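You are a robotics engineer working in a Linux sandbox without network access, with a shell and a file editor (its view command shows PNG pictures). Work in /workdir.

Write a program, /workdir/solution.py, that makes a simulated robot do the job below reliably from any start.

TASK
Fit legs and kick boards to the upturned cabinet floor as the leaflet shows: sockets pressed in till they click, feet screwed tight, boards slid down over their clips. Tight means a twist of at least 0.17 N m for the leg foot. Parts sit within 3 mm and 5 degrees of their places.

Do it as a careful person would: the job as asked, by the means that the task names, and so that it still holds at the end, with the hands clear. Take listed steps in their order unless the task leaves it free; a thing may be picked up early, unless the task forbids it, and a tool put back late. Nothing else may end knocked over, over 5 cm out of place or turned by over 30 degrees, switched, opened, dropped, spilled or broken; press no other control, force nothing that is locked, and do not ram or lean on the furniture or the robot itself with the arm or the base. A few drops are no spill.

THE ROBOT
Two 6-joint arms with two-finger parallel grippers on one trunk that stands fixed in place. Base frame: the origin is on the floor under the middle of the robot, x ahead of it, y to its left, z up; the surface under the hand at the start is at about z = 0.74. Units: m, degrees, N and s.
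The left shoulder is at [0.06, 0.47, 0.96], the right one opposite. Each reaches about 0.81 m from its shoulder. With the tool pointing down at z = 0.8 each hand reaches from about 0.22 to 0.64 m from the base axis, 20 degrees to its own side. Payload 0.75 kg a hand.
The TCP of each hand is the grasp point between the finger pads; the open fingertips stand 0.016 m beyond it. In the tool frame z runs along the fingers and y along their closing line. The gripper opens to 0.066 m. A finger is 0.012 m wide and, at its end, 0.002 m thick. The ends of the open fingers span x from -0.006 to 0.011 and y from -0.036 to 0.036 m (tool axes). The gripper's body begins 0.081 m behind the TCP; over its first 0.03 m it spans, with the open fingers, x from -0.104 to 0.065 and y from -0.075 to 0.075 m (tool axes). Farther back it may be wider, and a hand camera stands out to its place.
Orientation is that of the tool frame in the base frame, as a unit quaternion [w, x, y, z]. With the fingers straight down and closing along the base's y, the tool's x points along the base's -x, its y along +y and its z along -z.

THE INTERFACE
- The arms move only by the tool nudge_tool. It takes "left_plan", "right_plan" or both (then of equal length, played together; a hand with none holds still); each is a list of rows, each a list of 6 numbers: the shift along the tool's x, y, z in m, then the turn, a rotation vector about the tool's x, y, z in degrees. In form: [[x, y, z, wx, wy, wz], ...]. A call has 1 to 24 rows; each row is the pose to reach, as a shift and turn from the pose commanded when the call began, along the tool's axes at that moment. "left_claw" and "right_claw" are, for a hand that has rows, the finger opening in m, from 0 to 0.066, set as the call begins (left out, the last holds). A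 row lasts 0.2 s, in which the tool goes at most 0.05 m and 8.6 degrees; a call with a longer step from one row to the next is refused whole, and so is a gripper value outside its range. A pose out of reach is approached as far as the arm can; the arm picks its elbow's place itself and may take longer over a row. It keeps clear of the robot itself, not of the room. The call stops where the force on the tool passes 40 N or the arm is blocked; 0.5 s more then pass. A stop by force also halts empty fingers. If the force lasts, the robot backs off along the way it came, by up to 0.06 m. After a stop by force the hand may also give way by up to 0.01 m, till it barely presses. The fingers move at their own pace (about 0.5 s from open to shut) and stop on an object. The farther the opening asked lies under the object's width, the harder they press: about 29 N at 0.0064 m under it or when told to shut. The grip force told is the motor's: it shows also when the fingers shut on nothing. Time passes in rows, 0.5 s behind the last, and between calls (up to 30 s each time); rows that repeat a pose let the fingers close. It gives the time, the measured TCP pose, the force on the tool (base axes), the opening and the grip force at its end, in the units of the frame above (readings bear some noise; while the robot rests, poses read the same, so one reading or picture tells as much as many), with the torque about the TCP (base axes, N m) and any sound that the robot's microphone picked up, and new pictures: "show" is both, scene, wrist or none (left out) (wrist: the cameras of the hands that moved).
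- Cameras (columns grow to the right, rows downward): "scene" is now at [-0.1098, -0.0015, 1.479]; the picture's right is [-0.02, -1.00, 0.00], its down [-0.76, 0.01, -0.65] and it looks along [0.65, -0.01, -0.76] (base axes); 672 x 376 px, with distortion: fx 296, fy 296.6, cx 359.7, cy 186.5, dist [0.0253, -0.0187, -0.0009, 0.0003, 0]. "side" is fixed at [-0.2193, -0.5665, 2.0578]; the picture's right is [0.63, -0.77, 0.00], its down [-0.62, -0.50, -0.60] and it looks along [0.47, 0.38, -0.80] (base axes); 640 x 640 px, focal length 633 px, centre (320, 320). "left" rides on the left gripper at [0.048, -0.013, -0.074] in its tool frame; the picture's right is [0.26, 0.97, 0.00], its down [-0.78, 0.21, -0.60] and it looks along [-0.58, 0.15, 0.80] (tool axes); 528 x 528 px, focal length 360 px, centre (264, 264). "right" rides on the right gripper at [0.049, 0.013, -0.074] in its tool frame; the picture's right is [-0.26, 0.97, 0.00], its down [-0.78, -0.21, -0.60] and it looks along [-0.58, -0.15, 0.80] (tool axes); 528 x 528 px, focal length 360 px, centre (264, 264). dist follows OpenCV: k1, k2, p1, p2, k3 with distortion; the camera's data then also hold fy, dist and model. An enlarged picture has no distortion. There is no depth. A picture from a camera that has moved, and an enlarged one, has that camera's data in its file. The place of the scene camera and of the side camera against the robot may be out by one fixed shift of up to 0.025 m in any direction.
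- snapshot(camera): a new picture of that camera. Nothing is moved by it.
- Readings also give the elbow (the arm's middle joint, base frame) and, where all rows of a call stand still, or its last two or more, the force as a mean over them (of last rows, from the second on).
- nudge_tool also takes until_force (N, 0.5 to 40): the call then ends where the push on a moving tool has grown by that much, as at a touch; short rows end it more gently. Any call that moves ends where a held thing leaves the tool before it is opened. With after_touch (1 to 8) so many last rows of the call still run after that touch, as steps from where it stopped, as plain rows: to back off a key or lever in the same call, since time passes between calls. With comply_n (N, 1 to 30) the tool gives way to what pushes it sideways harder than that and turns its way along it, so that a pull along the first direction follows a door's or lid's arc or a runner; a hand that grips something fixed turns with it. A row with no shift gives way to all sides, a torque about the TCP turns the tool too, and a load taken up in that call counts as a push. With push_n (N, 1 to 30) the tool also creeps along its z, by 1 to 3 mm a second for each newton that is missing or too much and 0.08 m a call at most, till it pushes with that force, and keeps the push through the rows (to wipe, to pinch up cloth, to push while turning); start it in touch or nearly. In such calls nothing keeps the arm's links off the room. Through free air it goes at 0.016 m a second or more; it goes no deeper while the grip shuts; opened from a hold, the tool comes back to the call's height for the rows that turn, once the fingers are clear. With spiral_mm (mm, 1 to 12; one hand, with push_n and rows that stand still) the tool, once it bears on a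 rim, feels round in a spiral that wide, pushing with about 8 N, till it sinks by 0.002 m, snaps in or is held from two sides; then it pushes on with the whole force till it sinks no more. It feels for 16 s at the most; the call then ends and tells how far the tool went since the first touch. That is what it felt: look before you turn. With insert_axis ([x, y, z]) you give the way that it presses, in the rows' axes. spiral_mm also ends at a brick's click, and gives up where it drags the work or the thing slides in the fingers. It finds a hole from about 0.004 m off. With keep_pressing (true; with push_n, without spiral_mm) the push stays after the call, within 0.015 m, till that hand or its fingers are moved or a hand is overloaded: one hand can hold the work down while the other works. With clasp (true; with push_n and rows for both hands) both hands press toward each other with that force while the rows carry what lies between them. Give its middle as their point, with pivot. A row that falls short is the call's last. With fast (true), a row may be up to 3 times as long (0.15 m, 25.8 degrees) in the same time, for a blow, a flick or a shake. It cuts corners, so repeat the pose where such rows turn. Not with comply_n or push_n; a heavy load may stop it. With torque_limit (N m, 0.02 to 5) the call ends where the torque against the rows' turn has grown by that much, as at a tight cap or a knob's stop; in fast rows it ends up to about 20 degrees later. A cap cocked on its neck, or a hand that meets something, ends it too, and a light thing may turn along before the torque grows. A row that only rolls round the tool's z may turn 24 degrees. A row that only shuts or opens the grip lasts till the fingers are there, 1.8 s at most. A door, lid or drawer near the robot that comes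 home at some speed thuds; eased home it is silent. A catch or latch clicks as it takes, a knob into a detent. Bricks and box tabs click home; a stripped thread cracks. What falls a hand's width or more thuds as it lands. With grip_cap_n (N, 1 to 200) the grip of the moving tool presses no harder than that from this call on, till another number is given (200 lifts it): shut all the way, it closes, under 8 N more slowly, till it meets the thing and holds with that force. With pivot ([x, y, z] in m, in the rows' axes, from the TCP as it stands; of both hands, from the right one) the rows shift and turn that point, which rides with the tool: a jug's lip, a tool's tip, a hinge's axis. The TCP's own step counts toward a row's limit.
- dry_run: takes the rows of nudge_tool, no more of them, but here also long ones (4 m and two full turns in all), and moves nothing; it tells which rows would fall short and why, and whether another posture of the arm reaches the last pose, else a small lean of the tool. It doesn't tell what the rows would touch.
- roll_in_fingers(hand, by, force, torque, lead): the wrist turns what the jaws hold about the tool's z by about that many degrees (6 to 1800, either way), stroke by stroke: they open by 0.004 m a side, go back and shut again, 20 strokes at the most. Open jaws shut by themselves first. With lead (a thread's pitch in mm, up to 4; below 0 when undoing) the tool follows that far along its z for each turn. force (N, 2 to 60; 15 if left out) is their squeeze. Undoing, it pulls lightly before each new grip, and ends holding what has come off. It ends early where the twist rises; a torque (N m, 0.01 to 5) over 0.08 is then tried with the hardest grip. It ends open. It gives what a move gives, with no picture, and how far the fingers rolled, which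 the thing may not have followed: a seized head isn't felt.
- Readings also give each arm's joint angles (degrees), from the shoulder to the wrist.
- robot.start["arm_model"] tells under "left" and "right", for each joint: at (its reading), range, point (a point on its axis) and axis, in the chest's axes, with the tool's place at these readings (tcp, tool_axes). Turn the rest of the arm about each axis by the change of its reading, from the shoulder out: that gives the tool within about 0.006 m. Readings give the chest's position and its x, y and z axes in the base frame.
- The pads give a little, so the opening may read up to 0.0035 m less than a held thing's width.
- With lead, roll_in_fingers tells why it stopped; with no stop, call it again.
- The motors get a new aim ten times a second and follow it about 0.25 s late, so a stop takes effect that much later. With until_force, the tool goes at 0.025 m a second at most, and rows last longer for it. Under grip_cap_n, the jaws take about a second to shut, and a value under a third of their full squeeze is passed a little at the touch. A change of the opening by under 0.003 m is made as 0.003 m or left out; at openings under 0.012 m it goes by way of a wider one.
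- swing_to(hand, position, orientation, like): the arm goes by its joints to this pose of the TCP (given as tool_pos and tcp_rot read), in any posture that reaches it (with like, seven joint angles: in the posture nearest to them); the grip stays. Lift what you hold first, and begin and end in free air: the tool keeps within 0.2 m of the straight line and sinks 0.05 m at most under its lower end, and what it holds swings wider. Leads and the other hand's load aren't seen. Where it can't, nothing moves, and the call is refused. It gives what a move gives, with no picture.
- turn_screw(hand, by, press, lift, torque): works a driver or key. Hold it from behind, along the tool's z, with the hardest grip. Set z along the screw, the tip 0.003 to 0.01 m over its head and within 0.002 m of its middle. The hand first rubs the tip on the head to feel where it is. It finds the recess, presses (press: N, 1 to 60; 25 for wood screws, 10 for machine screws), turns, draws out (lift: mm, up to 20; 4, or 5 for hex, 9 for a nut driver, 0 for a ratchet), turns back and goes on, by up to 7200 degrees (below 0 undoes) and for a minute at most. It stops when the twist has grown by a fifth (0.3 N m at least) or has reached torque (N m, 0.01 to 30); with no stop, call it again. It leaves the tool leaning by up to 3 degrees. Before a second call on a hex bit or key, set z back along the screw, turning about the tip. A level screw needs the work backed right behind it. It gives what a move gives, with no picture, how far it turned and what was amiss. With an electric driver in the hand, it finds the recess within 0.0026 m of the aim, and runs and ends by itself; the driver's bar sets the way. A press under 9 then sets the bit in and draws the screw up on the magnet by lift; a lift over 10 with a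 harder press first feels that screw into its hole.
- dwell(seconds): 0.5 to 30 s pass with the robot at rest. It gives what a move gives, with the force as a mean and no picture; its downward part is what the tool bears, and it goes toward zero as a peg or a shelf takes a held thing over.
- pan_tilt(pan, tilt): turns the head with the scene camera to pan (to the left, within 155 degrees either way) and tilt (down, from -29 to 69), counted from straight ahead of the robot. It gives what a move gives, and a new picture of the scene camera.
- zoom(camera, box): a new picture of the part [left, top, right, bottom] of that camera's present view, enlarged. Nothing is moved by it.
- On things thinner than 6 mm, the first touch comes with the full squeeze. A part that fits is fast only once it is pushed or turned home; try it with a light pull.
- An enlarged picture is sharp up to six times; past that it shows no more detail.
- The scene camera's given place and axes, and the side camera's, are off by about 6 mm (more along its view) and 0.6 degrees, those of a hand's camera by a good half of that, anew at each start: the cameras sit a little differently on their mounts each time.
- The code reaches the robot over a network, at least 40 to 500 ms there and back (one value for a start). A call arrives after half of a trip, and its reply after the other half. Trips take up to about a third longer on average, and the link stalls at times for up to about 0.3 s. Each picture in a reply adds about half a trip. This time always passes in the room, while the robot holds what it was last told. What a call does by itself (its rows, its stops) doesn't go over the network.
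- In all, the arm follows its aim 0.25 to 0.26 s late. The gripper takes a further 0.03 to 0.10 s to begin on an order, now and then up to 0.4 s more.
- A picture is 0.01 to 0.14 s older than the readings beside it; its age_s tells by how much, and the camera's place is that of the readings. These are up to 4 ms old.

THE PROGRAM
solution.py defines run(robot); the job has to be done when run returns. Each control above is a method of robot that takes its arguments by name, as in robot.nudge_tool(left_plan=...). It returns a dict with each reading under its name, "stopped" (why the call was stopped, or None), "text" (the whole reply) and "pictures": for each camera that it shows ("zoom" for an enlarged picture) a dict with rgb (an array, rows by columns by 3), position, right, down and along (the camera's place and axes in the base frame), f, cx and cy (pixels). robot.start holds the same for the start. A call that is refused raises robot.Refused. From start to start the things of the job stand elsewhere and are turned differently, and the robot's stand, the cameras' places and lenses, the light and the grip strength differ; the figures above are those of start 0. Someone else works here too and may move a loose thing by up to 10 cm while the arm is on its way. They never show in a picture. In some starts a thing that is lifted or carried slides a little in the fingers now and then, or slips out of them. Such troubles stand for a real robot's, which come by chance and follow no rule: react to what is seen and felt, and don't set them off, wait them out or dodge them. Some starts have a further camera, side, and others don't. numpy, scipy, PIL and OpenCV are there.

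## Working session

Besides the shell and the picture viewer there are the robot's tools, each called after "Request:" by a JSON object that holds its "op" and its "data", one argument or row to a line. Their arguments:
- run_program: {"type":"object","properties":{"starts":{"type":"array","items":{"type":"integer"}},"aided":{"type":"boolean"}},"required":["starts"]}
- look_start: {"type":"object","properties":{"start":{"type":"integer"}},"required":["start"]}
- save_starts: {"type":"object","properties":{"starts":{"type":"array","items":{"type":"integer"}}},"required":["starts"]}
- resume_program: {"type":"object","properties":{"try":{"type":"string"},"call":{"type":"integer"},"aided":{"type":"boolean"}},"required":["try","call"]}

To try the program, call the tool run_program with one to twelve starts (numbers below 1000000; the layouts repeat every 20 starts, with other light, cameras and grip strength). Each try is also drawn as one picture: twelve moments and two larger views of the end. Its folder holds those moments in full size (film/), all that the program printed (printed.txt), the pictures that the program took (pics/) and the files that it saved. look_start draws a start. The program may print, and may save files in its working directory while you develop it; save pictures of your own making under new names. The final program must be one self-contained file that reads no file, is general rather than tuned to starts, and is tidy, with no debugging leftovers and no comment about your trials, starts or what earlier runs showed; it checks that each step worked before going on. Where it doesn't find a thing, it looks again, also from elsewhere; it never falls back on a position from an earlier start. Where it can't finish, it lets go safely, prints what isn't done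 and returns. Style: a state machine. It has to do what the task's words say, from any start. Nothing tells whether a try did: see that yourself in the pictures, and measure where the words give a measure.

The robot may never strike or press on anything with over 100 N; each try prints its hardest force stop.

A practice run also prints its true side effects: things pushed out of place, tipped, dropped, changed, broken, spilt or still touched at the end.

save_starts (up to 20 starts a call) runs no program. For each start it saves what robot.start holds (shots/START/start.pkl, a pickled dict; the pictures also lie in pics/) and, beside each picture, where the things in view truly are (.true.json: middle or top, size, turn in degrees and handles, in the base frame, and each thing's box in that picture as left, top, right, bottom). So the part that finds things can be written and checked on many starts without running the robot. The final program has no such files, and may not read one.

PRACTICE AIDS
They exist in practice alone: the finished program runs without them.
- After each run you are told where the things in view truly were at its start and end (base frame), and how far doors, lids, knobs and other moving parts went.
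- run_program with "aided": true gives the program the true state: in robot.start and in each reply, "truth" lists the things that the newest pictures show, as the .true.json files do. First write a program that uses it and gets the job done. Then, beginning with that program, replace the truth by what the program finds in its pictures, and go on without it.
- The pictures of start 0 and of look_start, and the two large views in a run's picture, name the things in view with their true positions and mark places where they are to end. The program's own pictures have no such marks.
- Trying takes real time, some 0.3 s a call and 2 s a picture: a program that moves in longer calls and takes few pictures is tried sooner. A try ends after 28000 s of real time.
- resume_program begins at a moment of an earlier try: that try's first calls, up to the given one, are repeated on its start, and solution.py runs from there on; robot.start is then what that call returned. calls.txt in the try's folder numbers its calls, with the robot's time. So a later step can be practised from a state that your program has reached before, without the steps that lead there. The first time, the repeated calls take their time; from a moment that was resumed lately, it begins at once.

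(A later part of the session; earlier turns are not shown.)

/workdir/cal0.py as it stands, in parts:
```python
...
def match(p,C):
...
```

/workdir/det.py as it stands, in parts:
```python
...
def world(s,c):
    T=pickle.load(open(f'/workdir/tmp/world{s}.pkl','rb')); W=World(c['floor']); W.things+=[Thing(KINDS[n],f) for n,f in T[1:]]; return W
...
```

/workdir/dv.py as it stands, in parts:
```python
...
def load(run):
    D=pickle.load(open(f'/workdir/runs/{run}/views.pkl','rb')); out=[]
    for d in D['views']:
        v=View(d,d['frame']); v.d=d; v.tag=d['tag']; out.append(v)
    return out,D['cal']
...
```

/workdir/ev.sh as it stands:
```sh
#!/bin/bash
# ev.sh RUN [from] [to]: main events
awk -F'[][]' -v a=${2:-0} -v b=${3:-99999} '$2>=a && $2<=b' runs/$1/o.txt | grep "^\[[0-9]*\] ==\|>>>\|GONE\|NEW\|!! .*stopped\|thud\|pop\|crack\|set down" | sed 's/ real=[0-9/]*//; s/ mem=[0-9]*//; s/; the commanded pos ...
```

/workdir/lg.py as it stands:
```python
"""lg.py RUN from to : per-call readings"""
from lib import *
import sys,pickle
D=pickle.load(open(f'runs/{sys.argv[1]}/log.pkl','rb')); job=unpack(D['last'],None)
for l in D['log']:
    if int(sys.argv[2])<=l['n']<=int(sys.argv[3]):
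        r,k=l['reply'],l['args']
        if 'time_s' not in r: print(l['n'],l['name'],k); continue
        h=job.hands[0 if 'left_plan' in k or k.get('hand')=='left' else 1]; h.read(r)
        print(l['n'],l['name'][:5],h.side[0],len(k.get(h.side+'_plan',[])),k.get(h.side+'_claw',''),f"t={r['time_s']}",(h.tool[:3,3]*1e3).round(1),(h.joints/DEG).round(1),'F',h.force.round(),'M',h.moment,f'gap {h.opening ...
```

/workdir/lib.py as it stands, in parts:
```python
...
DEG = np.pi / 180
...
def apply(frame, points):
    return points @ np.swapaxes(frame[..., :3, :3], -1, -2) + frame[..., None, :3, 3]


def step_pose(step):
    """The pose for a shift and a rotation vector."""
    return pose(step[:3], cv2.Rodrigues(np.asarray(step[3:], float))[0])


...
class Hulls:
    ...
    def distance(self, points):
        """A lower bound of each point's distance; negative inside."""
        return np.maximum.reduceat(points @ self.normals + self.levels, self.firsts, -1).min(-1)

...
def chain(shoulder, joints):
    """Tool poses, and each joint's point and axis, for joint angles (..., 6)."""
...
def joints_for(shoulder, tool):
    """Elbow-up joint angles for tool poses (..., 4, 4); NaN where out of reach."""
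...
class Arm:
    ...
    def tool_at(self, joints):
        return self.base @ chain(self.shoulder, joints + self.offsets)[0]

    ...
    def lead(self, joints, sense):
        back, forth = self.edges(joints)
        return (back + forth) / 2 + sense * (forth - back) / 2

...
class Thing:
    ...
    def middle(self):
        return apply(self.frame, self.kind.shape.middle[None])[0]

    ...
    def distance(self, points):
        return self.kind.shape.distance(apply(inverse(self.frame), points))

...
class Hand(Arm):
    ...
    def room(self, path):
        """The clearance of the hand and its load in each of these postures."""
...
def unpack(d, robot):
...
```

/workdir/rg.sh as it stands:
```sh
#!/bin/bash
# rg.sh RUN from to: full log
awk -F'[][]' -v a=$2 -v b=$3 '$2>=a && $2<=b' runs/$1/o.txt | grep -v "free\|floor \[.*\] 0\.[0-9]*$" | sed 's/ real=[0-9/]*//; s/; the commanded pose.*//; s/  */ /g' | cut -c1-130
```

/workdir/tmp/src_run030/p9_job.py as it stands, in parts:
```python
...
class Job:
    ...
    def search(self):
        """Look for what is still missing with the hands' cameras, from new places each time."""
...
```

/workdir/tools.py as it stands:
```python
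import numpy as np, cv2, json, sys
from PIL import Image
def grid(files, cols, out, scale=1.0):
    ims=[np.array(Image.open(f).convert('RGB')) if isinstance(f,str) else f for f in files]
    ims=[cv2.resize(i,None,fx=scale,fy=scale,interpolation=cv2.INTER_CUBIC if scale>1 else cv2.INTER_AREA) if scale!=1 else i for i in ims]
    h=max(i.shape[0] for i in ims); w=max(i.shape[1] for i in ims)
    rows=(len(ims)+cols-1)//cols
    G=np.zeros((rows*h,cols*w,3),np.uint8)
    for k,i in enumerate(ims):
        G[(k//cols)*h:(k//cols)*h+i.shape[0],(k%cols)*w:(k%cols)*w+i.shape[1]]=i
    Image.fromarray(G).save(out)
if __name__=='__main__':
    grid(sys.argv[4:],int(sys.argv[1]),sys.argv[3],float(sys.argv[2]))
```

```bash
cd /workdir && cat > tmp/pathroom.py <<'EOF'
import sys; sys.path.insert(0,'/workdir')
from lib import *
import pickle
run,st,call=sys.argv[1],sys.argv[2],int(sys.argv[3])
job=unpack(pickle.load(open(f'runs/{run}/s{st}.pkl','rb')),None); D=pickle.load(open(f'runs/{run}/log.pkl','rb'))['log']
l=D[call-1]; k=l['args']; i=0 if 'left_plan' in k else 1; h=job.hands[i]
T0=chain(h.shoulder,l['aims'][i])[0]
for r in k[h.side+'_plan']:
    q=joints_for(h.shoulder,T0@step_pose(np.r_[r[:3],np.array(r[3:])*DEG])); q=q-h.lead(q,0)
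    t=h.tool_at(q); pts=apply(t@h.hold,h.load.kind.skin) if h.load else None
    near=min(((th.distance(pts).min(),th.kind.name,(th.middle[:2]*1e3).round()) for th in job.world.things if th is not h.load),key=lambda a:a[0]) if h.load else None
    print((t[:3,3]*1e3).round(),(q/DEG).round(),f'room {h.room(q[None])[0]*1e3:.0f}',near and (round(near[0]*1e3),near[1:],round(pts[:,2].min()*1e3)))
EOF
python3 tmp/pathroom.py 030_start25 0210 211; ls runs/030_start25/ov02*; cat dv.py | head -40
```

```text
[736. 376. 847.] [-5. 64. 29. -9. 63. 20.] room 29 (29, ('post', array([687., 451.])), 806)
[735. 376. 856.] [-5. 64. 27. -9. 65. 19.] room 29 (29, ('post', array([687., 451.])), 815)
[735. 376. 866.] [-5. 63. 26. -9. 66. 19.] room 29 (29, ('post', array([687., 451.])), 825)
[732. 376. 852.] [-5. 65. 24. -9. 68. 19.] room 25 (25, ('post', array([687., 451.])), 812)
[732. 376. 862.] [-5. 66. 22. -9. 70. 18.] room 25 (25, ('post', array([687., 451.])), 821)
[732. 376. 871.] [-5. 67. 18. -9. 73. 18.] room 25 (25, ('post', array([687., 451.])), 831)
[732. 376. 871.] [-5. 67. 18. -9. 73. 18.] room 25 (25, ('post', array([687., 451.])), 831)
[732. 376. 871.] [-5. 67. 18. -9. 73. 18.] room 25 (25, ('post', array([687., 451.])), 831)
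[722. 334. 874.] [-9. 63. 24. -8. 70. 16.] room 30 (39, ('post', array([649., 273.])), 834)
[708. 293. 877.] [-13.  60.  30.  -7.  67.  15.] room 17 (17, ('post', array([649., 273.])), 836)
[689. 253. 879.] [-17.  57.  37.  -6.  64.  13.] room 19 (19, ('post', array([649., 273.])), 838)
[667. 217. 881.] [-21.  53.  43.  -6.  61.  11.] room 21 (21, ('post', array([649., 273.])), 840)
[641. 182. 882.] [-25.  50.  49.  -5.  58.  10.] room 30 (40, ('post', array([649., 273.])), 842)
[611. 151. 884.] [-29.  46.  56.  -4.  55.   8.] room 30 (57, ('socket', array([546., 186.])), 843)
[579. 123. 885.] [-33.  43.  62.  -3.  52.   7.] room 30 (58, ('socket', array([546., 186.])), 844)
[544.  99. 885.] [-37.  39.  68.  -3.  49.   5.] room 30 (58, ('socket', array([546., 186.])), 845)
[506.  79. 886.] [-41.  36.  74.  -2.  45.   3.] room 30 (58, ('socket', array([544.,  16.])), 845)
[468.  64. 885.] [-44.  32.  81.  -1.  42.   2.] room 30 (58, ('socket', array([544.,  16.])), 845)
[468.  64. 885.] [-44.  32.  81.  -1.  42.   2.] room 30 (58, ('socket', array([544.,  16.])), 845)
[466.  65. 860.] [-44.  35.  81.  -1.  41.   2.] room 30 (39, ('socket', array([544.,  16.])), 820)
[466.  65. 852.] [-44.  35.  82.  -1.  40.   2.] room 30 (35, ('socket', array([544.,  16.])), 811)
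[466.  66. 843.] [-44.  36.  82.  -1.  39.   2.] room 30 (32, ('socket', array([544.,  16.])), 803)
[465.  66. 835.] [-44.  37.  83.  -1.  37.   2.] room 30 (32, ('socket', array([544.,  16.])), 794)
[465.  66. 826.] [-44.  38.  83.  -1.  36.   2.] room 28 (28, ('floor', array([460., 102.])), 786)
runs/030_start25/ov0201.pkl
runs/030_start25/ov0222.pkl
runs/030_start25/ov0228.pkl
runs/030_start25/ov0254.pkl
runs/030_start25/ov0276.pkl
from lib import *
import pickle
from tools import grid
np.set_printoptions(precision=2, suppress=True, linewidth=170)
def load(run):
    D=pickle.load(open(f'/workdir/runs/{run}/views.pkl','rb')); out=[]
    for d in D['views']:
        v=View(d,d['frame']); v.d=d; v.tag=d['tag']; out.append(v)
    return out,D['cal']
def fingers(v,m=1.0*MM):
    if 'gap' in v.d and v.tag!='hand': v.screens=[(Hulls(finger(1,v.d['gap'])+finger(-1,v.d['gap'])),v.d['tool'],m)]
def draw(v,items,k=1,others=()):
    I=cv2.resize(np.clip((v.rgb/255.)**.7*255,0,255).astype(np.uint8),None,fx=k,fy=k,interpolation=cv2.INTER_CUBIC)
    for shape,frame in items:
        i,p,s,c=shape.outline(apply(inverse(frame),v.eye[None])[0]); w=apply(frame,p); ok=v.clear(w,others)
        for q,cc in zip(v.pixels(w[ok]),c[ok]): cv2.circle(I,tuple((((q+.5)*k-.5)*16).astype(int)),16,(0,255,0) if cc>.5 else (255,0,255),-1,cv2.LINE_AA,4)
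    return I
KIND={'leg socket':(SOCKET,0),'leg post':(POST,0),'kick board clip':(CLIP,270),'leg foot':(FOOT,0),'corner trim':(TRIM,90),'long kick board':(LONG_BOARD,0),'short kick board':(SHORT_BOARD,0)}
def true_pose(t):
    S,k=KIND[t['name']]; return S,level_pose(*t['centre'],(t['yaw']+k)*DEG)@pose(-S.middle)
import glob, json
def L(s): return load(glob.glob(f'/workdir/runs/01[67]_start{s}')[0].split('/')[-1])
def truth(s):
    th={}
    for f in glob.glob(f'/workdir/shots/{s}/pics/*.true.json'):
        for t in json.load(open(f))['things']: th[(t['name'],tuple(t['centre']))]=t
    return list(th.values())
```

```bash
cd /workdir && ./rg.sh 030_start25 87 143 | cut -c1-90 | head -42; echo; ./rg.sh 030_start30 306 367 | cut -c1-90 | head -50; echo; ./rg.sh 030_start54 228 277 | cut -c1-90 | head -44
```

```text
[87] == socket #1 left at [342. 308. 760.] tilt 40 cost 0.8 t=161 mem=241
[90] seen [ 0.2 0. 0. 0. 0. -0. ] 0.87
[95] in hand [ 0.88 -0.2 0.46 0.18 0.18 -0.13] gap 39.7 0.88
[98] in hand [-0.08 0.02 -0.03 -0.01 -0.14 0.03] gap 39.7 0.90
[99] entry [ 0.49 -0.05 0.23 -0.07] tilt 40 [-52. 62. 48. 40. 52. 108.]
[100] to 0.0 F0: [ 1.3 2.3 0.7 0.1 -0. 0. ] [-2. 4. 2.]
[101] to 0.0 F0: [-1.3 1.4 1.9 0.4 0.3 0.1] [-4. 5. 1.]
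[102] to 0.0 F0: [-0.6 -1.1 4.1 -0.2 0.1 -0.1] [-2. 3. 0.]
[103] to -5.5 F1: [ 2.3 -3.6 0.6 -0.5 -0.6 -0. ] [-5. 7. 4.]
[104] to -5.5 F1: [ 0.8 0.2 -1.7 -0.3 -0.4 0.3] [-2. 4. 3.]
[105] to -5.7 F3: [ 0.8 0.2 -2.8 -0.3 -0.3 0.3] [-5. 6. 5.]
[106] to -5.5 F1: [-0.1 -0.7 0.3 -0.5 -0.4 -0.2] [-5. 6. 5.]
[107] to -5.5 F1: [ 0.6 -2. 0.1 -0.5 -0.5 0.1] [-6. 6. 4.]
[108] to -5.5 F1: [-0.8 -1.2 0.6 -0.9 -0.6 0. ] [-3. 3. 3.]
[109] to -5.5 F1: [-0.1 -2.2 0.2 -0.6 -0.6 -0.4] [-6. 6. 5.]
[110] to -5.5 F1: [ 0.1 -2.1 0.5 -1. -0.8 -0.3] [-1. -0. 2.]
[111] to -5.5 F1: [ 0.8 -3.2 2.6 -1.4 -0.9 0.1] [ 0. -1. 1.]
[112] to 10.0 F0: [-0.3 -0.4 19.2 -0.9 -0.7 0.3] [ 1. -0. -2.]
[114] in hand [-0.15 -0.04 -0.23 0. -0.49 0.1 ] gap 39.7 0.89
[115] entry [-1.05 0.49 0.24 -0.23] tilt 40 [-52. 62. 49. 41. 51. 106.]
[116] to 0.0 F0: [ 5.3 -1.1 17.5 -1.8 -1.4 0.1] [ 1. -1. 1.]
[117] to 0.0 F0: [ 0.8 1.2 6.6 -0.5 -0.5 0. ] [-3. 4. 1.]
[118] to 0.0 F0: [ 0.6 0.4 4.4 -0.4 -0.2 0.3] [-3. 3. 1.]
[119] to -5.5 F1: [ 2. -2. 0.3 -0.7 -0.5 0.3] [-4. 6. 3.]
[120] to -5.5 F1: [ 1.4 -2.6 0.9 -1.1 -0.7 -0. ] [ 1. -0. 0.]
[121] to -5.5 F1: [-0.3 0.5 -0.7 -0.5 -0.4 -0.2] [-2. 3. 2.]
[122] to -5.5 F1: [-0.5 0.3 -0.3 -0.2 -0.2 0. ] [-8. 9. 5.]
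[123] to -5.5 F1: [-0.1 -2. 0.4 -0.9 -0.4 0. ] [-1. 2. 4.]
[124] to -5.5 F1: [-0.2 -1.5 0.4 -0.7 -0.5 -0.1] [-4. 4. 4.]
[125] to -5.5 F1: [-1.6 1. -1.4 -0.4 -0.1 -0.2] [-4. 2. 3.]
[126] to -5.5 F1: [ 0.8 -2.4 1.5 -1.1 -0.6 -0.1] [ 1. -1. 2.]
[127] to 10.0 F0: [-1. 0.5 16.5 -0.6 -0.3 0.1] [ 5. -6. -3.]
[129] in hand [-0.01 -0.02 -0.04 0.01 -0.06 0.01] gap 39.7 0.89
[130] entry [-3.65 1.07 0.34 -0.65] tilt 41 [-52. 61. 51. 41. 50. 106.]
[131] to 0.0 F0: [ 2.7 2.7 8.5 -0.9 -0.4 0.2] [ 2. -2. 1.]
[132] to 0.0 F0: [-1.9 3.5 1.1 0.4 0.2 0.2] [-4. 4. 2.]
[133] to 0.0 F0: [-1.2 1.3 3.5 0.3 0.1 0. ] [-3. 4. 1.]
[134] to -5.5 F1: [ 2. -3. 0.4 -0.7 -0.7 -0. ] [-2. 3. 2.]
[135] to -5.5 F1: [ 0.7 -3.5 0.4 -0.9 -0.7 -0.3] [ 1. -2. 3.]
[136] to -5.5 F1: [ 0.6 -0. -0.4 -0.8 -0.5 -0. ] [-2. 3. 2.]
[137] to -5.5 F1: [ 1.9 0.1 0.3 -0.7 -0.7 0.2] [-5. 4. 5.]
[138] to -5.5 F1: [-0.7 1.4 -0.9 -0.7 -0.6 0. ] [-3. 3. 2.]

[307] seen [ 0.4 0.6 0. 0. 0. -0.2] 0.82
[313] in hand [-1.38 0.05 0.04 0.99 0.65 1.72] gap 29.2 0.80
[316] in hand [ 0.09 -0.22 -0.4 0.34 0.78 -0.24] gap 29.2 0.75
[317] guide socket [-0. 0.8 0.8] [ 0. 0. -0.1] 0.87
[317] entry [-0.04 0.76 0.76 -0.08] tilt 42 [-49. 49. 63. -41. 39. 61.]
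[318] to 0.0 F0: [-1. 0.4 1. 0.1 0.2 -0. ] [1. 1. 1.]
[319] to -5.5 F1: [-1. -1.4 -2.1 -0.3 -0.2 -0.2] [-0. 0. 5.]
[320] to -6.1 F3: [-1. -1.4 -2.2 -0.3 -0.3 -0.3] [-1. 2. 8.]
[321] to -5.5 F1: [-0.9 -1.6 -2.1 -0.4 -0.1 -0. ] [-1. 1. 6.]
[322] to -6.1 F3: [-0.9 -1.6 -2.2 -0.3 -0.2 -0.1] [-1. 2. 9.]
[323] to -5.5 F1: [-0.3 -1.1 -1.3 -0.5 -0.2 0.1] [-2. -1. 4.]
[324] to -5.5 F1: [-0.9 -1.2 -2.3 -0.5 -0. -0.2] [0. 1. 6.]
[325] to -6.3 F3: [-0.6 -1.4 -2.7 -0.7 -0.2 0.1] [ 1. -1. 9.]
[326] to -5.5 F1: [-0.8 -0.4 -2.7 -0.7 -0.4 -0.1] [ 1. -2. 4.]
[327] to -6.7 F3: [-0.9 0.1 -3.2 -0.3 -0.5 -0.3] [-2. 0. 6.]
[328] to -5.5 F1: [ 2.6 -1.1 1. -0.7 -0.3 0.3] [-0. 1. 8.]
[329] to -5.5 F1: [-2.6 2.6 -3. -0.1 0. -0.2] [-4. 4. 4.]
[330] to -7.0 F3: [-2.5 2.5 -3.3 -0.4 -0.2 -0.2] [0. 0. 9.]
[331] to -5.5 F1: [ 0.4 -0.3 0.9 -0.6 -0.1 0.2] [-2. 4. 8.]
[332] to 10.0 F0: [ 0.9 0.5 13. 0.1 -0.1 -0.2] [-1. -1. -3.]
[334] in hand [-1.47 0.12 3.25 0.6 -2.12 -0.03] gap 29.2 0.72
[335] guide socket [-1.8 3.2 0.6] [ 0. 0. -0.3] 0.88
[335] entry [-1.8 3.16 0.6 -0.34] tilt 39 [-50. 48. 63. -37. 40. 58.]
[336] to 0.0 F0: [ 0.6 2.1 1.9 -0. -0. -0.1] [-1. -0. 1.]
[337] to 0.0 F0: [2.2 1.4 3.4 0.1 0. 0.3] [-0. -0. 1.]
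[338] to 0.0 F0: [ 0.8 1.7 2.6 -0. 0.1 0.1] [-1. 1. 0.]
[339] to -5.5 F1: [ 2.7 -1.1 -0.8 -0.5 -0.3 0.2] [1. 0. 5.]
[340] to -5.5 F1: [ 2.7 -1.5 -0.9 -0.8 -0.3 0.4] [ 3. -3. 7.]
[341] to -5.5 F1: [ 0.6 0.2 -1.5 -0.5 -0.1 0. ] [ 1. -1. 6.]
[342] to -5.5 F3: [ 1. -0.5 -1.7 -0.7 -0.3 0. ] [ 2. -3. 8.]
[343] to -5.5 F1: [ 0.3 0.2 -1.7 -0.5 -0.2 -0.1] [-1. 3. 6.]
[344] to -5.7 F3: [ 0.3 -0.2 -1.8 -0.6 -0.2 -0.1] [-1. 0. 6.]
[345] to -5.5 F1: [-1.1 2.5 -2. -0.3 -0.2 0. ] [0. 2. 6.]
[346] to -6.0 F3: [-1. 2.2 -2. -0.4 -0.3 -0. ] [ 2. -0. 8.]
[347] to -5.5 F1: [-0.1 0.1 -2.3 -0.2 -0.1 -0.1] [-2. 2. 5.]
[348] to -6.3 F3: [ 0.4 -1.5 -2.5 -0.5 -0.4 0.2] [ 1. -2. 8.]
[349] to -5.5 F1: [-2. 0.6 -1.1 -0.2 -0.2 -0.3] [-3. 3. 4.]
[350] to -5.5 F1: [-0.7 -1. -2.6 -0.5 -0.3 -0.4] [-0. 1. 8.]
[351] to -6.6 F3: [-0.9 -1. -2.6 -0.4 -0.3 -0.3] [-0. 1. 8.]
[352] to 10.0 F0: [-0.5 -0.1 14.3 -0.2 -0.4 -0.3] [-0. -0. -2.]
[354] in hand [ 3.52 -0.66 -3.71 0.44 5.42 -0.54] gap 29.2 0.80
[355] guide socket [-1.5 3. 0.8] [ 0. 0. -0.4] 0.89
[355] entry [-1.51 3.01 0.76 -0.37] tilt 45 [-49. 46. 69. -49. 35. 70.]
[356] to 0.0 F0: [ 0.4 1.8 2.7 0.1 -0.2 0.1] [ 1. -1. 1.]
[357] to 0.0 F0: [-1.2 0.5 4.6 -0.2 0. -0.3] [ 0. -1. 2.]
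[358] to -5.5 F1: [ 0.3 -0.5 -0.8 -0.4 0.1 0.2] [-2. 2. 7.]
[359] to -5.5 F1: [ 0.3 0.4 -0.9 -0.2 -0.4 -0. ] [-2. 3. 5.]
[360] to -5.5 F1: [-0.3 -0.1 -0.9 -0.3 -0.2 -0. ] [-1. 1. 6.]
[361] to -5.5 F1: [-0.1 -0.8 -1. -0.3 0. 0.1] [-2. 2. 5.]
[362] to -5.5 F1: [-2.1 1. -1.1 -0.4 -0.1 -0. ] [-3. 3. 6.]

[228] to 0.0 F0: [ 0.7 0.8 2.9 0.1 -0. 0.1] [-0. 0. 1.]
[229] to -5.5 F1: [ 1.3 -0.2 -0.5 0. -0.5 0.1] [-3. -5. 6.]
[230] to -5.5 F1: [ 2.9 -0.1 -0.4 0. -0.8 -0.1] [0. 1. 6.]
[231] to -5.5 F1: [ 1.8 -2. -0.7 -0.5 -1.1 0. ] [-1. 0. 8.]
[232] to -5.5 F1: [ 0.2 0.9 -2.5 0.2 -0.4 -0.2] [1. 1. 3.]
[233] to -6.5 F3: [ 0.2 1. -2.8 0.1 -0.5 -0. ] [-2. -0. 7.]
[234] to -5.5 F1: [ 0.1 -0.8 -0.3 0. -0.8 -0.2] [-2. -2. 5.]
[235] to -5.5 F1: [-0.6 0.3 -1.8 0.1 -0.5 0.1] [ 0. -1. 4.]
[236] to -5.8 F3: [ 0.1 0.9 -2.6 0.2 -0.7 0.2] [-1. -2. 6.]
[237] to -5.5 F1: [-0. -1.1 -0.5 -0.3 -0.7 -0.1] [-4. -4. 7.]
[238] to -5.5 F1: [-0.5 0.4 -1.7 0.2 -0.6 -0.1] [-2. -2. 4.]
[239] to -5.7 F3: [ 0. 0.7 -2.3 0.1 -0.7 0.1] [2. 1. 5.]
[240] to 10.0 F0: [-1.3 -1.1 12.7 -0.1 -0.2 -0.5] [ 2. -0. -3.]
[242] in hand [ 0.07 -0.06 -0.13 -0.37 0.74 -0.23] gap 29.2 0.91
[243] guide socket [-0.3 0.1 0.7] [0. 0. 0.1] 0.82
[243] entry [-0.27 0.13 0.71 0.05] tilt 46 [ 54. 55. 53. -48. 53. 82.]
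[244] to 0.0 F0: [-3.8 -0.4 2. -0.5 0. -0. ] [-2. -2. 1.]
[245] to 0.0 F0: [-2.1 0.8 3.4 -0.1 0.1 0.2] [-1. -2. 1.]
[246] to 0.0 F0: [-1. 0. 2.5 -0.1 -0.2 -0.1] [-0. -1. 1.]
[247] to -5.5 F1: [ 0.3 0.7 -2.6 0.1 -0.3 0.1] [-4. -4. 5.]
[248] to -6.6 F3: [ 0.3 0.7 -2.5 0.1 -0.3 0. ] [-5. -5. 7.]
[249] to -5.5 F1: [ 0.5 0.9 -2.6 0.2 -0.4 0.1] [-1. 1. 6.]
[250] to -6.6 F3: [ 0.4 0.7 -2.6 0.2 -0.4 0. ] [-5. -4. 7.]
[251] to -5.5 F1: [ 0.5 0.7 -2.4 0.4 -0.5 0. ] [-1. -1. 3.]
[252] to -6.4 F3: [ 0.5 0.6 -2.6 0. -0.5 -0.1] [-5. -5. 7.]
[253] to -5.5 F1: [ 0.8 0.5 -2. 0.4 -0.2 0.1] [-3. -1. 4.]
[254] to -6.0 F3: [ 0.5 0.8 -2.7 0.3 -0.2 0.2] [-4. -5. 8.]
[255] to -5.5 F1: [ 0. 0.4 -2.1 0.4 -0.4 0.1] [-1. -2. 3.]
[256] to -6.1 F3: [ 0.4 0.6 -2.7 0.5 -0.4 0.1] [-3. -3. 6.]
[257] to -5.5 F1: [ 0.5 -1.2 -0.6 0.1 -0.7 -0.2] [-4. -5. 4.]
[258] to -5.5 F1: [ 0.2 0.7 -2.6 0.3 -0.3 -0.1] [-2. -1. 3.]
[259] to -6.6 F3: [ 0.4 0.6 -2.8 0.1 -0.6 0.1] [-4. -4. 7.]
[260] to -5.5 F1: [ 0.2 -1. -0.8 0.1 -0.8 0.1] [-1. -1. 5.]
[261] to 10.0 F0: [-0.1 -0.6 13.4 -0. -0.1 -0.3] [-0. -0. -3.]
[263] in hand [ 0.28 0.11 -0.16 0.23 -0.18 0.25] gap 29.2 0.91
[264] guide socket [-0.3 -0.1 0.9] [0. 0. 0.] 0.81
[264] entry [-0.31 -0.09 0.93 0.02] tilt 46 [ 54. 55. 53. -48. 52. 81.]
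[265] to 0.0 F0: [-0.4 0.3 5.3 0.2 -0.2 0. ] [1. 1. 0.]
[266] to -5.5 F1: [ 1.1 -0.3 -0.8 0.2 -0.7 -0.3] [-2. 0. 5.]
[267] to -5.5 F1: [ 0.2 -0.7 -0.8 0.2 -0.5 -0.1] [-2. -3. 5.]
[268] to -5.5 F1: [ 0. -1.1 -0.8 0.1 -0.4 -0. ] [-4. -3. 6.]
[269] to -5.5 F1: [ 0.4 1. -2.8 0.2 -0.3 -0. ] [-2. 1. 5.]
[270] to -6.8 F3: [ 0.6 1. -2.9 0.1 -0.4 0.1] [-2. -1. 8.]
[271] to -5.5 F1: [ 0. 0.8 -2.5 0.4 -0.6 0.1] [-1. -3. 4.]
```

```bash
cd /workdir && cat > tmp/pecks.py <<'EOF'
import re,glob,collections,numpy as np,sys
rows=[]
for f in sorted(sum((glob.glob(f'/workdir/runs/{p}*/o.txt') for p in sys.argv[1:]),[])):
    cur=None
    for l in open(f):
        m=re.match(r'\[(\d+)\] == (\D+) #(\d+) (\w+)',l)
        if ' == ' in l[:12]:
            if cur and cur['tilt'] is not None: rows.append(cur)
            cur=dict(run=f.split('/')[-2],n=m[1],kind=m[2],seat=m[3],arm=m[4],tilt=None,pecks=0,fail=0) if m else None
        elif cur:
            m=re.search(r'entry .* tilt (\d+) \[(.*)\]',l)
            if m and cur['tilt'] is None: cur['tilt']=int(m[1]); cur['q']=[int(float(x)) for x in m[2].split()]
            if 'to -5.5 F1' in l: cur['pecks']+=1
            if 'Setback' in l: cur['fail']=1
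for k in ('socket','post','clip','foot'):
    print(k,' '.join(f"{r['tilt']}:{r['pecks']}{'!'*r['fail']}" for r in sorted(rows,key=lambda r:r['tilt']) if r['kind']==k and (r['tilt']>4 or r['pecks']>2) and not(r['run']=='030_start25' and r['seat']=='15')))
    z=[r['pecks'] for r in rows if r['kind']==k and r['tilt']<=4]; print('   upright',len(z),np.mean(z).round(1))
for k in ('long board','short board'): print(k,' '.join(f"{r['tilt']}:{r['pecks']}{'!'*r['fail']}" for r in sorted(rows,key=lambda r:r['tilt']) if r['kind']==k and r['run'][:3]>='030'))
for r in rows:
    if r['kind'] in('socket','post') and r['tilt']>28: print(r['run'],r['n'],r['kind'],r['tilt'],r['q'],r['pecks'],r['fail'])
EOF
python3 tmp/pecks.py 027 028 029 030
```

```text
Traceback (most recent call last):
  File "/workdir/tmp/pecks.py", line 12, in <module>
    if m and cur['tilt'] is None: cur['tilt']=int(m[1]); cur['q']=[int(float(x)) for x in m[2].split()]
                                                                   ~~~^^^^^^^^^^
ValueError: cannot convert float NaN to integer
```

```bash
cd /workdir && sed -i "s/cur\['q'\]=\[int(float(x)) for x in m\[2\].split()\]/cur['q']=' '.join(m[2].split())/" tmp/pecks.py && python3 tmp/pecks.py 027 028 029 030
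```

```text
socket 0:3 0:7 0:6 1:6 5:1 5:1 9:2 10:1 10:2 10:1 15:1 15:1 15:1 15:1 15:13 20:1 26:1 29:16! 30:1 30:5 30:11 30:1 35:7 35:4 35:1 35:1 36:11 36:15 40:1 40:6 40:1 40:24! 40:6 40:1 41:1 45:1 50:24 50:1 52:1
   upright 24 1.9
post 0:9 9:1 10:5 10:1 10:2 14:1 14:1 14:1 14:1 15:1 24:1 29:1 29:1 29:1 30:1 32:1 34:1 35:1 35:1 36:1 36:1 39:1 40:1 42:9 42:24! 44:3 45:1 45:24! 50:1 51:1 51:1 52:2 55:2 60:9
   upright 25 1.3
clip 4:4 5:1 5:1 5:1 5:1 5:1 6:1 9:1 9:1 9:1 10:1 10:1 10:1 10:1 10:1 10:1 10:1 10:1 10:1 10:1 10:1 10:1 15:1 15:1 15:1 16:1 19:9 20:1 20:1 20:1 20:1! 20:1 20:2 25:1 25:1 25:1 25:1 25:1 30:2 30:1 35:1 36:1 39:1 40:2 40:1 40:2
   upright 12 1.3
foot 6:1 6:1 6:1 6:1 11:1 11:1 15:1 15:1 15:1 15:1 16:1 16:1 25:24! 25:1 25:1 25:1 25:1 25:1 25:1 26:1 28:1 31:1 34:1 35:1 35:1 35:1 35:1 35:1 35:1 35:1 37:1 38:1 40:1 40:1 40:1 45:1 50:1 50:1 50:1 50:1 51:1 56:1 60:1
   upright 9 1.1
long board 5:2 10:2 10:2 10:3 15:2
short board 0:2 1:2 5:2 5:2 5:2
027_start1 89 socket 41 -53. 62. 48. 42. 51. 104. 1 0
027_start1 141 socket 40 -64. 48. 78. 52. 48. 80. 1 0
027_start1 192 post 36 -52. 59. 40. 33. 61. -65. 1 0
027_start1 244 post 51 -39. 36. 91. -70. 40. 101. 1 0
027_start4 81 socket 30 -43. 60. 48. 29. 50. -55. 1 0
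027_start6 110 socket 30 48. 61. 46. -25. 56. 59. 5 0
027_start6 261 post 30 48. 56. 44. -22. 63. 55. 1 0
028_start21 102 socket 40 -53. 62. 48. 41. 51. 105. 6 0
028_start21 157 socket 35 -63. 46. 78. 45. 48. 87. 7 0
028_start21 215 post 29 -50. 60. 36. 24. 66. -57. 1 0
028_start21 261 post 51 -39. 34. 94. -72. 40. 103. 1 0
028_start33 66 socket 29 -48. 59. 49. 23. 53. 119. 16 1
028_start33 157 socket 35 41. 44. 82. -38. 33. 71. 4 0
028_start33 219 socket 45 -52. 61. 51. -47. 36. 65. 1 0
028_start33 338 post 42 -53. 55. 51. -35. 39. 52. 9 0
028_start36 90 socket 36 -53. 62. 47. 36. 52. 114. 11 0
028_start36 207 post 29 -51. 59. 38. 25. 64. -53. 1 0
028_start36 261 post 34 -45. 35. 85. -37. 38. 74. 1 0
029_start23 95 socket 50 45. 67. 42. -54. 40. 68. 24 0
029_start23 298 post 44 44. 60. 42. -41. 46. -125. 3 0
029_start23 330 post 40 11. 58. 44. 38. 72. -95. 1 0
029_start23 358 post 55 -40. 62. 42. -53. 50. -106. 2 0
029_start34 65 socket 50 55. 60. 57. -60. 46. 93. 1 0
029_start34 215 post 45 53. 55. 53. -46. 51. 79. 1 0
029_start41 91 socket 36 -52. 63. 45. 35. 54. 110. 15 0
029_start41 165 socket 40 -65. 47. 80. 53. 47. 80. 1 0
029_start41 216 post 35 -52. 57. 43. 31. 60. -63. 1 0
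029_start41 264 post 50 -40. 35. 92. -69. 40. 99. 1 0
030_start22 66 socket 35 52. 64. 41. -35. 56. 62. 1 0
030_start22 209 post 52 55. 54. 59. -59. 48. 83. 2 0
030_start25 87 socket 40 -52. 62. 48. 40. 52. 108. 24 1
030_start25 156 socket 35 -50. 62. 45. 32. 55. -65. 1 0
030_start25 276 post 35 -50. 57. 44. 29. 60. -61. 1 0
030_start27 181 socket 30 -52. 59. 51. -22. 48. -130. 11 0
030_start27 294 post 39 -36. 29. 100. -51. 40. 94. 1 0
030_start27 318 post 60 -74. 59. 53. 68. 63. 79. 9 0
030_start30 184 socket 30 -51. 59. 50. -26. 49. -130. 1 0
030_start30 280 post 29 -38. 30. 93. -36. 43. 73. 1 0
030_start30 305 post 42 -49. 49. 63. -41. 39. 61. 24 1
030_start39 66 socket 40 51. 61. 49. -37. 51. 75. 6 0
030_start39 100 socket 40 15. 47. 78. 54. 54. 78. 1 0
030_start39 217 post 32 50. 58. 40. -25. 63. -118. 1 0
030_start54 65 socket 52 55. 60. 57. -62. 46. 96. 1 0
030_start54 215 post 45 54. 55. 53. -47. 52. 80. 24 1
030_start54 291 post 36 35. 59. 39. 32. 63. -62. 1 0
```

```bash
cd /workdir && ./ev.sh 030_start54 440 560 | cut -c1-150; python3 lg.py 030_start54 456 467 | cut -c1-170;  ./ev.sh 030_start54 1020 1112 | cut -c1-150; python3 lg.py 030_start54 1048 1059 | cut -c1-170; grep -h "thud\|heard" runs/030*/o.txt | head; grep -h "!!" runs/030*/o.txt | cut -d' ' -f2- | sed 's/row [0-9]*/row/' | cut -c1-110 | sort | uniq -c
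```

```text
[454] == clip #9 left at [513. 220. 747.] tilt 25 cost 0.8 t=1201
[461]   set down at [ 356. -102.  758.]
[465]    !! nudge_tool None stopped in row 1 (left hand): the held thing left the tool
[465]  the left arm was stopped in row 1 (left hand): the held thing left the tool
[478]   NEW [('clip', 358, -110, 0.78, 'up')] missing []
[478] == clip #9 right at [ 358. -110.  765.] tilt 5 cost 0.4 t=1280
[504] == clip #10 left at [406. 263. 747.] tilt 15 cost 0.7 t=1351
[514]   set down at [287.  68. 740.]
[525] == clip #10 right at [289.  61. 747.] tilt 10 cost 0.6 t=1432
[528]  a clip is not where it was.
[541]   NEW [('clip', 311, 116, 0.83, 'up')] missing []
[541] == clip #10 right at [311. 116. 747.] tilt 30 cost 0.9 t=1460
456 zoom {'camera': 'left', 'box': [154, 7, 400, 253]}
457 nudge l 10  t=1242.4 [507.4 208.4 780.4] [ -39.6   52.3   64.8   26.5   74.3 -118. ] F [-0.  0.  2.] M [0.04 0.08 0.03] gap 51.5 0.1 
458 nudge l 9  t=1245.2 [511.2 210.6 759.7] [ -39.1   54.5   64.8   26.9   71.6 -118.9] F [-3.  2.  3.] M [0.   0.13 0.02] gap 51.7 0.9 
459 nudge l 4 0.0 t=1247.3 [512.  210.4 759.7] [ -39.1   54.5   64.8   27.    71.4 -118.8] F [-2.  0.  4.] M [-0.04  0.15 -0.03] gap 36.5 26.3 
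460 nudge l 8  t=1249.9 [511.7 210.7 802.6] [ -39.    49.9   64.7   26.2   75.7 -116.4] F [-1. -1. -3.] M [ 0.   -0.03 -0.01] gap 36.5 27.0 
461 zoom {'camera': 'left', 'box': [158, 98, 394, 334]}
462 nudge l 22  t=1256.9 [ 185.   251.6 1052.5] [-61.7 -19.8 111.9   3.2  89.1 -34.6] F [ 2. -2.  1.] M [ 0.   -0.05  0.09] gap 36.5 27.2 
463 nudge l 21  t=1262.2 [ 351.1 -102.   808.1] [-65.7  54.7  53.9  12.2  49.2 -25.7] F [ 1. -1.  1.] M [ 0.03  0.05 -0.03] gap 36.9 1.7 
464 zoom {'camera': 'left', 'box': [156, 101, 390, 334]}
465 nudge l 10  t=1265.3 [350.9 -97.5 797.1] [-65.7  54.7  56.2  13.2  47.1 -26.2] F [-1.  1.  0.] M [-0.05  0.01  0.  ] gap 0.0 19.1 
466 nudge l 4 0.008 t=1267.4 [350.3 -98.5 796.9] [-65.7  54.7  56.3  12.9  46.6 -26.2] F [ 2. -4.  0.] M [ 0.06  0.01 -0.06] gap 7.9 0.1 
467 nudge l 8  t=1270.0 [ 351.7 -102.2  856.4] [-65.6  49.6  54.9  11.9  51.2 -25.2] F [ 0. -1. -2.] M [-0.01 -0.04  0.03] gap 7.9 0.0 
[1027] == short board #17 right at [ 340. -631.  751.] tilt 45 cost 4.0 t=2775
[1035]   set down at [273.   1. 740.]
[1048] == short board #17 right at [277.   1. 785.] tilt 5 cost 0.3 t=2849
[1057]    !! nudge_tool None stopped in row 10 (right hand): the held thing left the tool
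[1057]  the right arm was stopped in row 10 (right hand): the held thing left the tool
[1069]   NEW [('short ', 278, -11, 0.74, 'up')] missing []
[1069] == inspect t=2889
[1075] == short board #17 right at [278. -11. 785.] tilt 5 cost 0.3 t=2916
[1109] == fasten t=2996
1048 zoom {'camera': 'scene', 'box': [372, 90, 672, 258]}
1049 nudge r 24 0.03 t=2859.7 [278.7 -13.1 876.7] [ 65.8  38.8  67.   -2.7  78.  -21.9] F [ 1. -0.  1.] M [-0.04  0.02 -0.02] gap 29.7 0.0 
1050 nudge r 5 0.03 t=2861.8 [278.9 -12.9 868.8] [ 65.8  39.3  67.5  -2.7  76.9 -21.9] F [-0. -0.  1.] M [-0.02  0.04 -0.03] gap 29.7 0.0 
1051 zoom {'camera': 'right', 'box': [0, 0, 503, 503]}
1052 nudge r 10  t=2866.1 [278.4 -12.2 840.7] [ 65.8  41.4  69.4  -2.5  72.9 -22.3] F [1. 0. 2.] M [-0.03  0.04 -0.02] gap 29.7 0.2 
1053 nudge r 9  t=2868.9 [279.7 -14.9 818.6] [ 65.5  42.8  71.2  -2.5  69.6 -22.4] F [1. 1. 1.] M [ 0.    0.02 -0.04] gap 29.7 0.1 
1054 nudge r 4 0.0 t=2870.9 [279.8 -15.4 817.9] [ 65.4  42.9  71.3  -2.4  69.6 -22.5] F [-2. -1.  4.] M [ 0.05 -0.03 -0.03] gap 15.7 27.1 
1055 nudge r 8  t=2873.7 [278.9 -17.7 857.5] [ 65.4  39.6  69.4  -2.4  75.3 -22.5] F [-0.  1. -4.] M [ 0.02 -0.02 -0.02] gap 15.7 27.0 
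1056 zoom {'camera': 'right', 'box': [0, 0, 528, 528]}
1057 nudge r 24  t=2878.3 [265.8 -43.9 931.3] [ 65.5  28.2  74.5  -2.2  80.2 -22.8] F [0. 0. 1.] M [-0.01 -0.02 -0.01] gap 0.0 21.3 
1058 nudge r 4 0.008 t=2880.2 [265.7 -43.6 931.3] [ 65.5  28.2  74.5  -2.1  80.2 -22.8] F [ 0. -1.  1.] M [-0.02  0.02  0.01] gap 7.9 0.0 
1059 nudge r 8  t=2882.8 [266.  -42.4 984.3] [ 65.4  25.7  68.3  -1.9  87.3 -23.1] F [-1. -1. -2.] M [ 0.   -0.05 -0.07] gap 7.9 0.0 
      1    !! nudge_tool None stopped in row (left hand): the held thing left the tool; the commanded pose is now the 
      2    !! nudge_tool None stopped in row (right hand): the held thing left the tool; the commanded pose is now the
     24    !! nudge_tool snap None
```

```bash
cd /workdir; ./rg.sh 030_start27 915 980 | grep -v "seen" | cut -c1-90; ./rg.sh 030_start30 966 1008 | grep -v seen| cut -c1-90
```

```text
[915] in hand [-0.1 -0.04 0.61 -0.05 -0.07 0.14] gap 15.6 0.79
[916] to -19.7 F0: [ -0.5 1.4 -20. -0.1 -0.1 0.2] [-1. 1. 0.]
[917] to -32.0 F0: [ -0.1 1.7 -32.2 -0. -0.2 0.1] [ 1. -0. -0.]
[918] to -43.0 F0: [ -0.6 1.1 -43.1 0. -0.2 0.1] [ 0. 1. -2.]
[919] to -43.0 F3: [ -1.7 0.4 -44.8 -0.2 0.1 0.1] [-2. -2. 3.]
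[920] to 0.0 F0: [ -2. 0.2 -44.9 -0.3 0.2 0.1] [ 0. -2. 4.]
[923] gauge short board -2.2 0.85
[928] board long board [-0.1 0.2 0. -0.8] True True
[928] board short board [-0.9 0.1 0. -0. ] True False
[928] == fasten t=2183 mem=417
[934] to 16.0 F0: [-1.2 -1.4 13.1 -0.2 0.2 0.1] [ 2. 1. -4.]
[935] to -12.0 F0: [ -1.1 0.6 -13.4 0. 0.1 0.1] [0. 0. 6.]
[936] to -13.1 F3: [ -1.1 0.4 -13.4 -0.1 0.2 0.1] [-5. -2. 6.]
[937] to 0.0 F0: [ -1.1 0.4 -13.4 -0.1 0.2 0.1] [-2. -0. 5.]
[940] gauge short board nan 0.92
[945] board long board [-0.1 0.2 0. -0.8] True True
[945] board short board [-0. 0.6 0. 0.1] True False
[945] == fasten t=2215 mem=417
[951] to 16.0 F0: [ 1.8 0.7 14.8 0. 0. 0.1] [ 4. 4. -4.]
[952] to -12.0 F0: [ -1.9 -0.7 -14.4 -0.3 0.4 -0. ] [0. 1. 0.]
[953] to -14.8 F3: [ -1.6 -1.2 -14.9 -0.1 0.2 -0.1] [ 1. 1. 10.]
[954] to 0.0 F0: [ -1.7 -1.3 -14.9 -0.1 0.2 -0.1] [1. 1. 6.]
[957] gauge short board -2.7 0.92
[962] board long board [-0.1 0.2 0. -0.7] True True
[962] board short board [-0.4 -1.1 0. -0.2] True False
[962] == fasten t=2247 mem=417
[969] to 16.0 F0: [-0.7 -0.5 14.2 -0.3 0.2 -0. ] [ 2. 2. -5.]
[970] to -12.0 F0: [ 0.1 -0.5 -14.2 -0.1 0.1 -0.1] [-0. 0. 0.]
[971] to -14.2 F3: [ 0.1 -0.5 -14.4 -0.1 0.1 -0.1] [2. 2. 9.]
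[972] to 0.0 F0: [ -0.1 -0.6 -14.4 -0.2 0.2 -0.2] [-5. -4. 2.]
[975] gauge short board nan 0.93
[980] board long board [-0.1 0.2 0. -0.7] True True
[980] board short board [ 1.6 0.3 0. -0. ] True True
[980] == corner trim #18 right at [ 621. -350. 785.] tilt 15 cost 0.3 t=2281 mem=417
[966] to 0.0 F0: [ -0.3 -1.1 -40.5 -0.9 0.7 0.2] [-5. -9. 5.]
[969] gauge long board -1.7 0.90
[974] board long board [-2.8 0.1 0. -0.1] True False
[974] == fasten t=2308 mem=565
[980] to 16.0 F0: [-0.2 -0.5 14.4 0.1 0.3 -0. ] [ 2. -4. -4.]
[981] to -12.0 F0: [ -0.1 1.4 -14.2 0.2 0.3 -0.1] [-1. -0. 1.]
[982] to -14.4 F3: [ -0.2 1.2 -14.4 -0. 0. 0.1] [ 3. -3. 9.]
[983] to 0.0 F0: [ -0.4 1.5 -14.4 0.1 0.2 0.2] [1. 0. 7.]
[986] gauge long board -1.7 0.79
[991] board long board [-2.7 -0.2 0. 0.1] True False
[991] == fasten t=2341 mem=565
[997] to 16.0 F0: [ 0.3 0.1 13.3 0.2 0.1 0. ] [ 2. -2. -5.]
[998] to -12.0 F0: [ -0.5 1.1 -13.3 0.3 0.2 0.1] [-1. 2. 1.]
[999] to -13.3 F3: [ -0.3 1. -13.6 0.2 0.2 0.1] [-1. -1. 8.]
[1000] to 0.0 F0: [ -0.4 1.2 -13.5 0.2 0.2 0.1] [-2. 3. 2.]
[1003] gauge long board -2.0 0.80
[1008] board long board [-2.1 0.2 0. 0.4] True True
[1008] == short board #17 right at [ 695. -404. 785.] tilt 20 cost 0.9 t=2374 mem=565
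```

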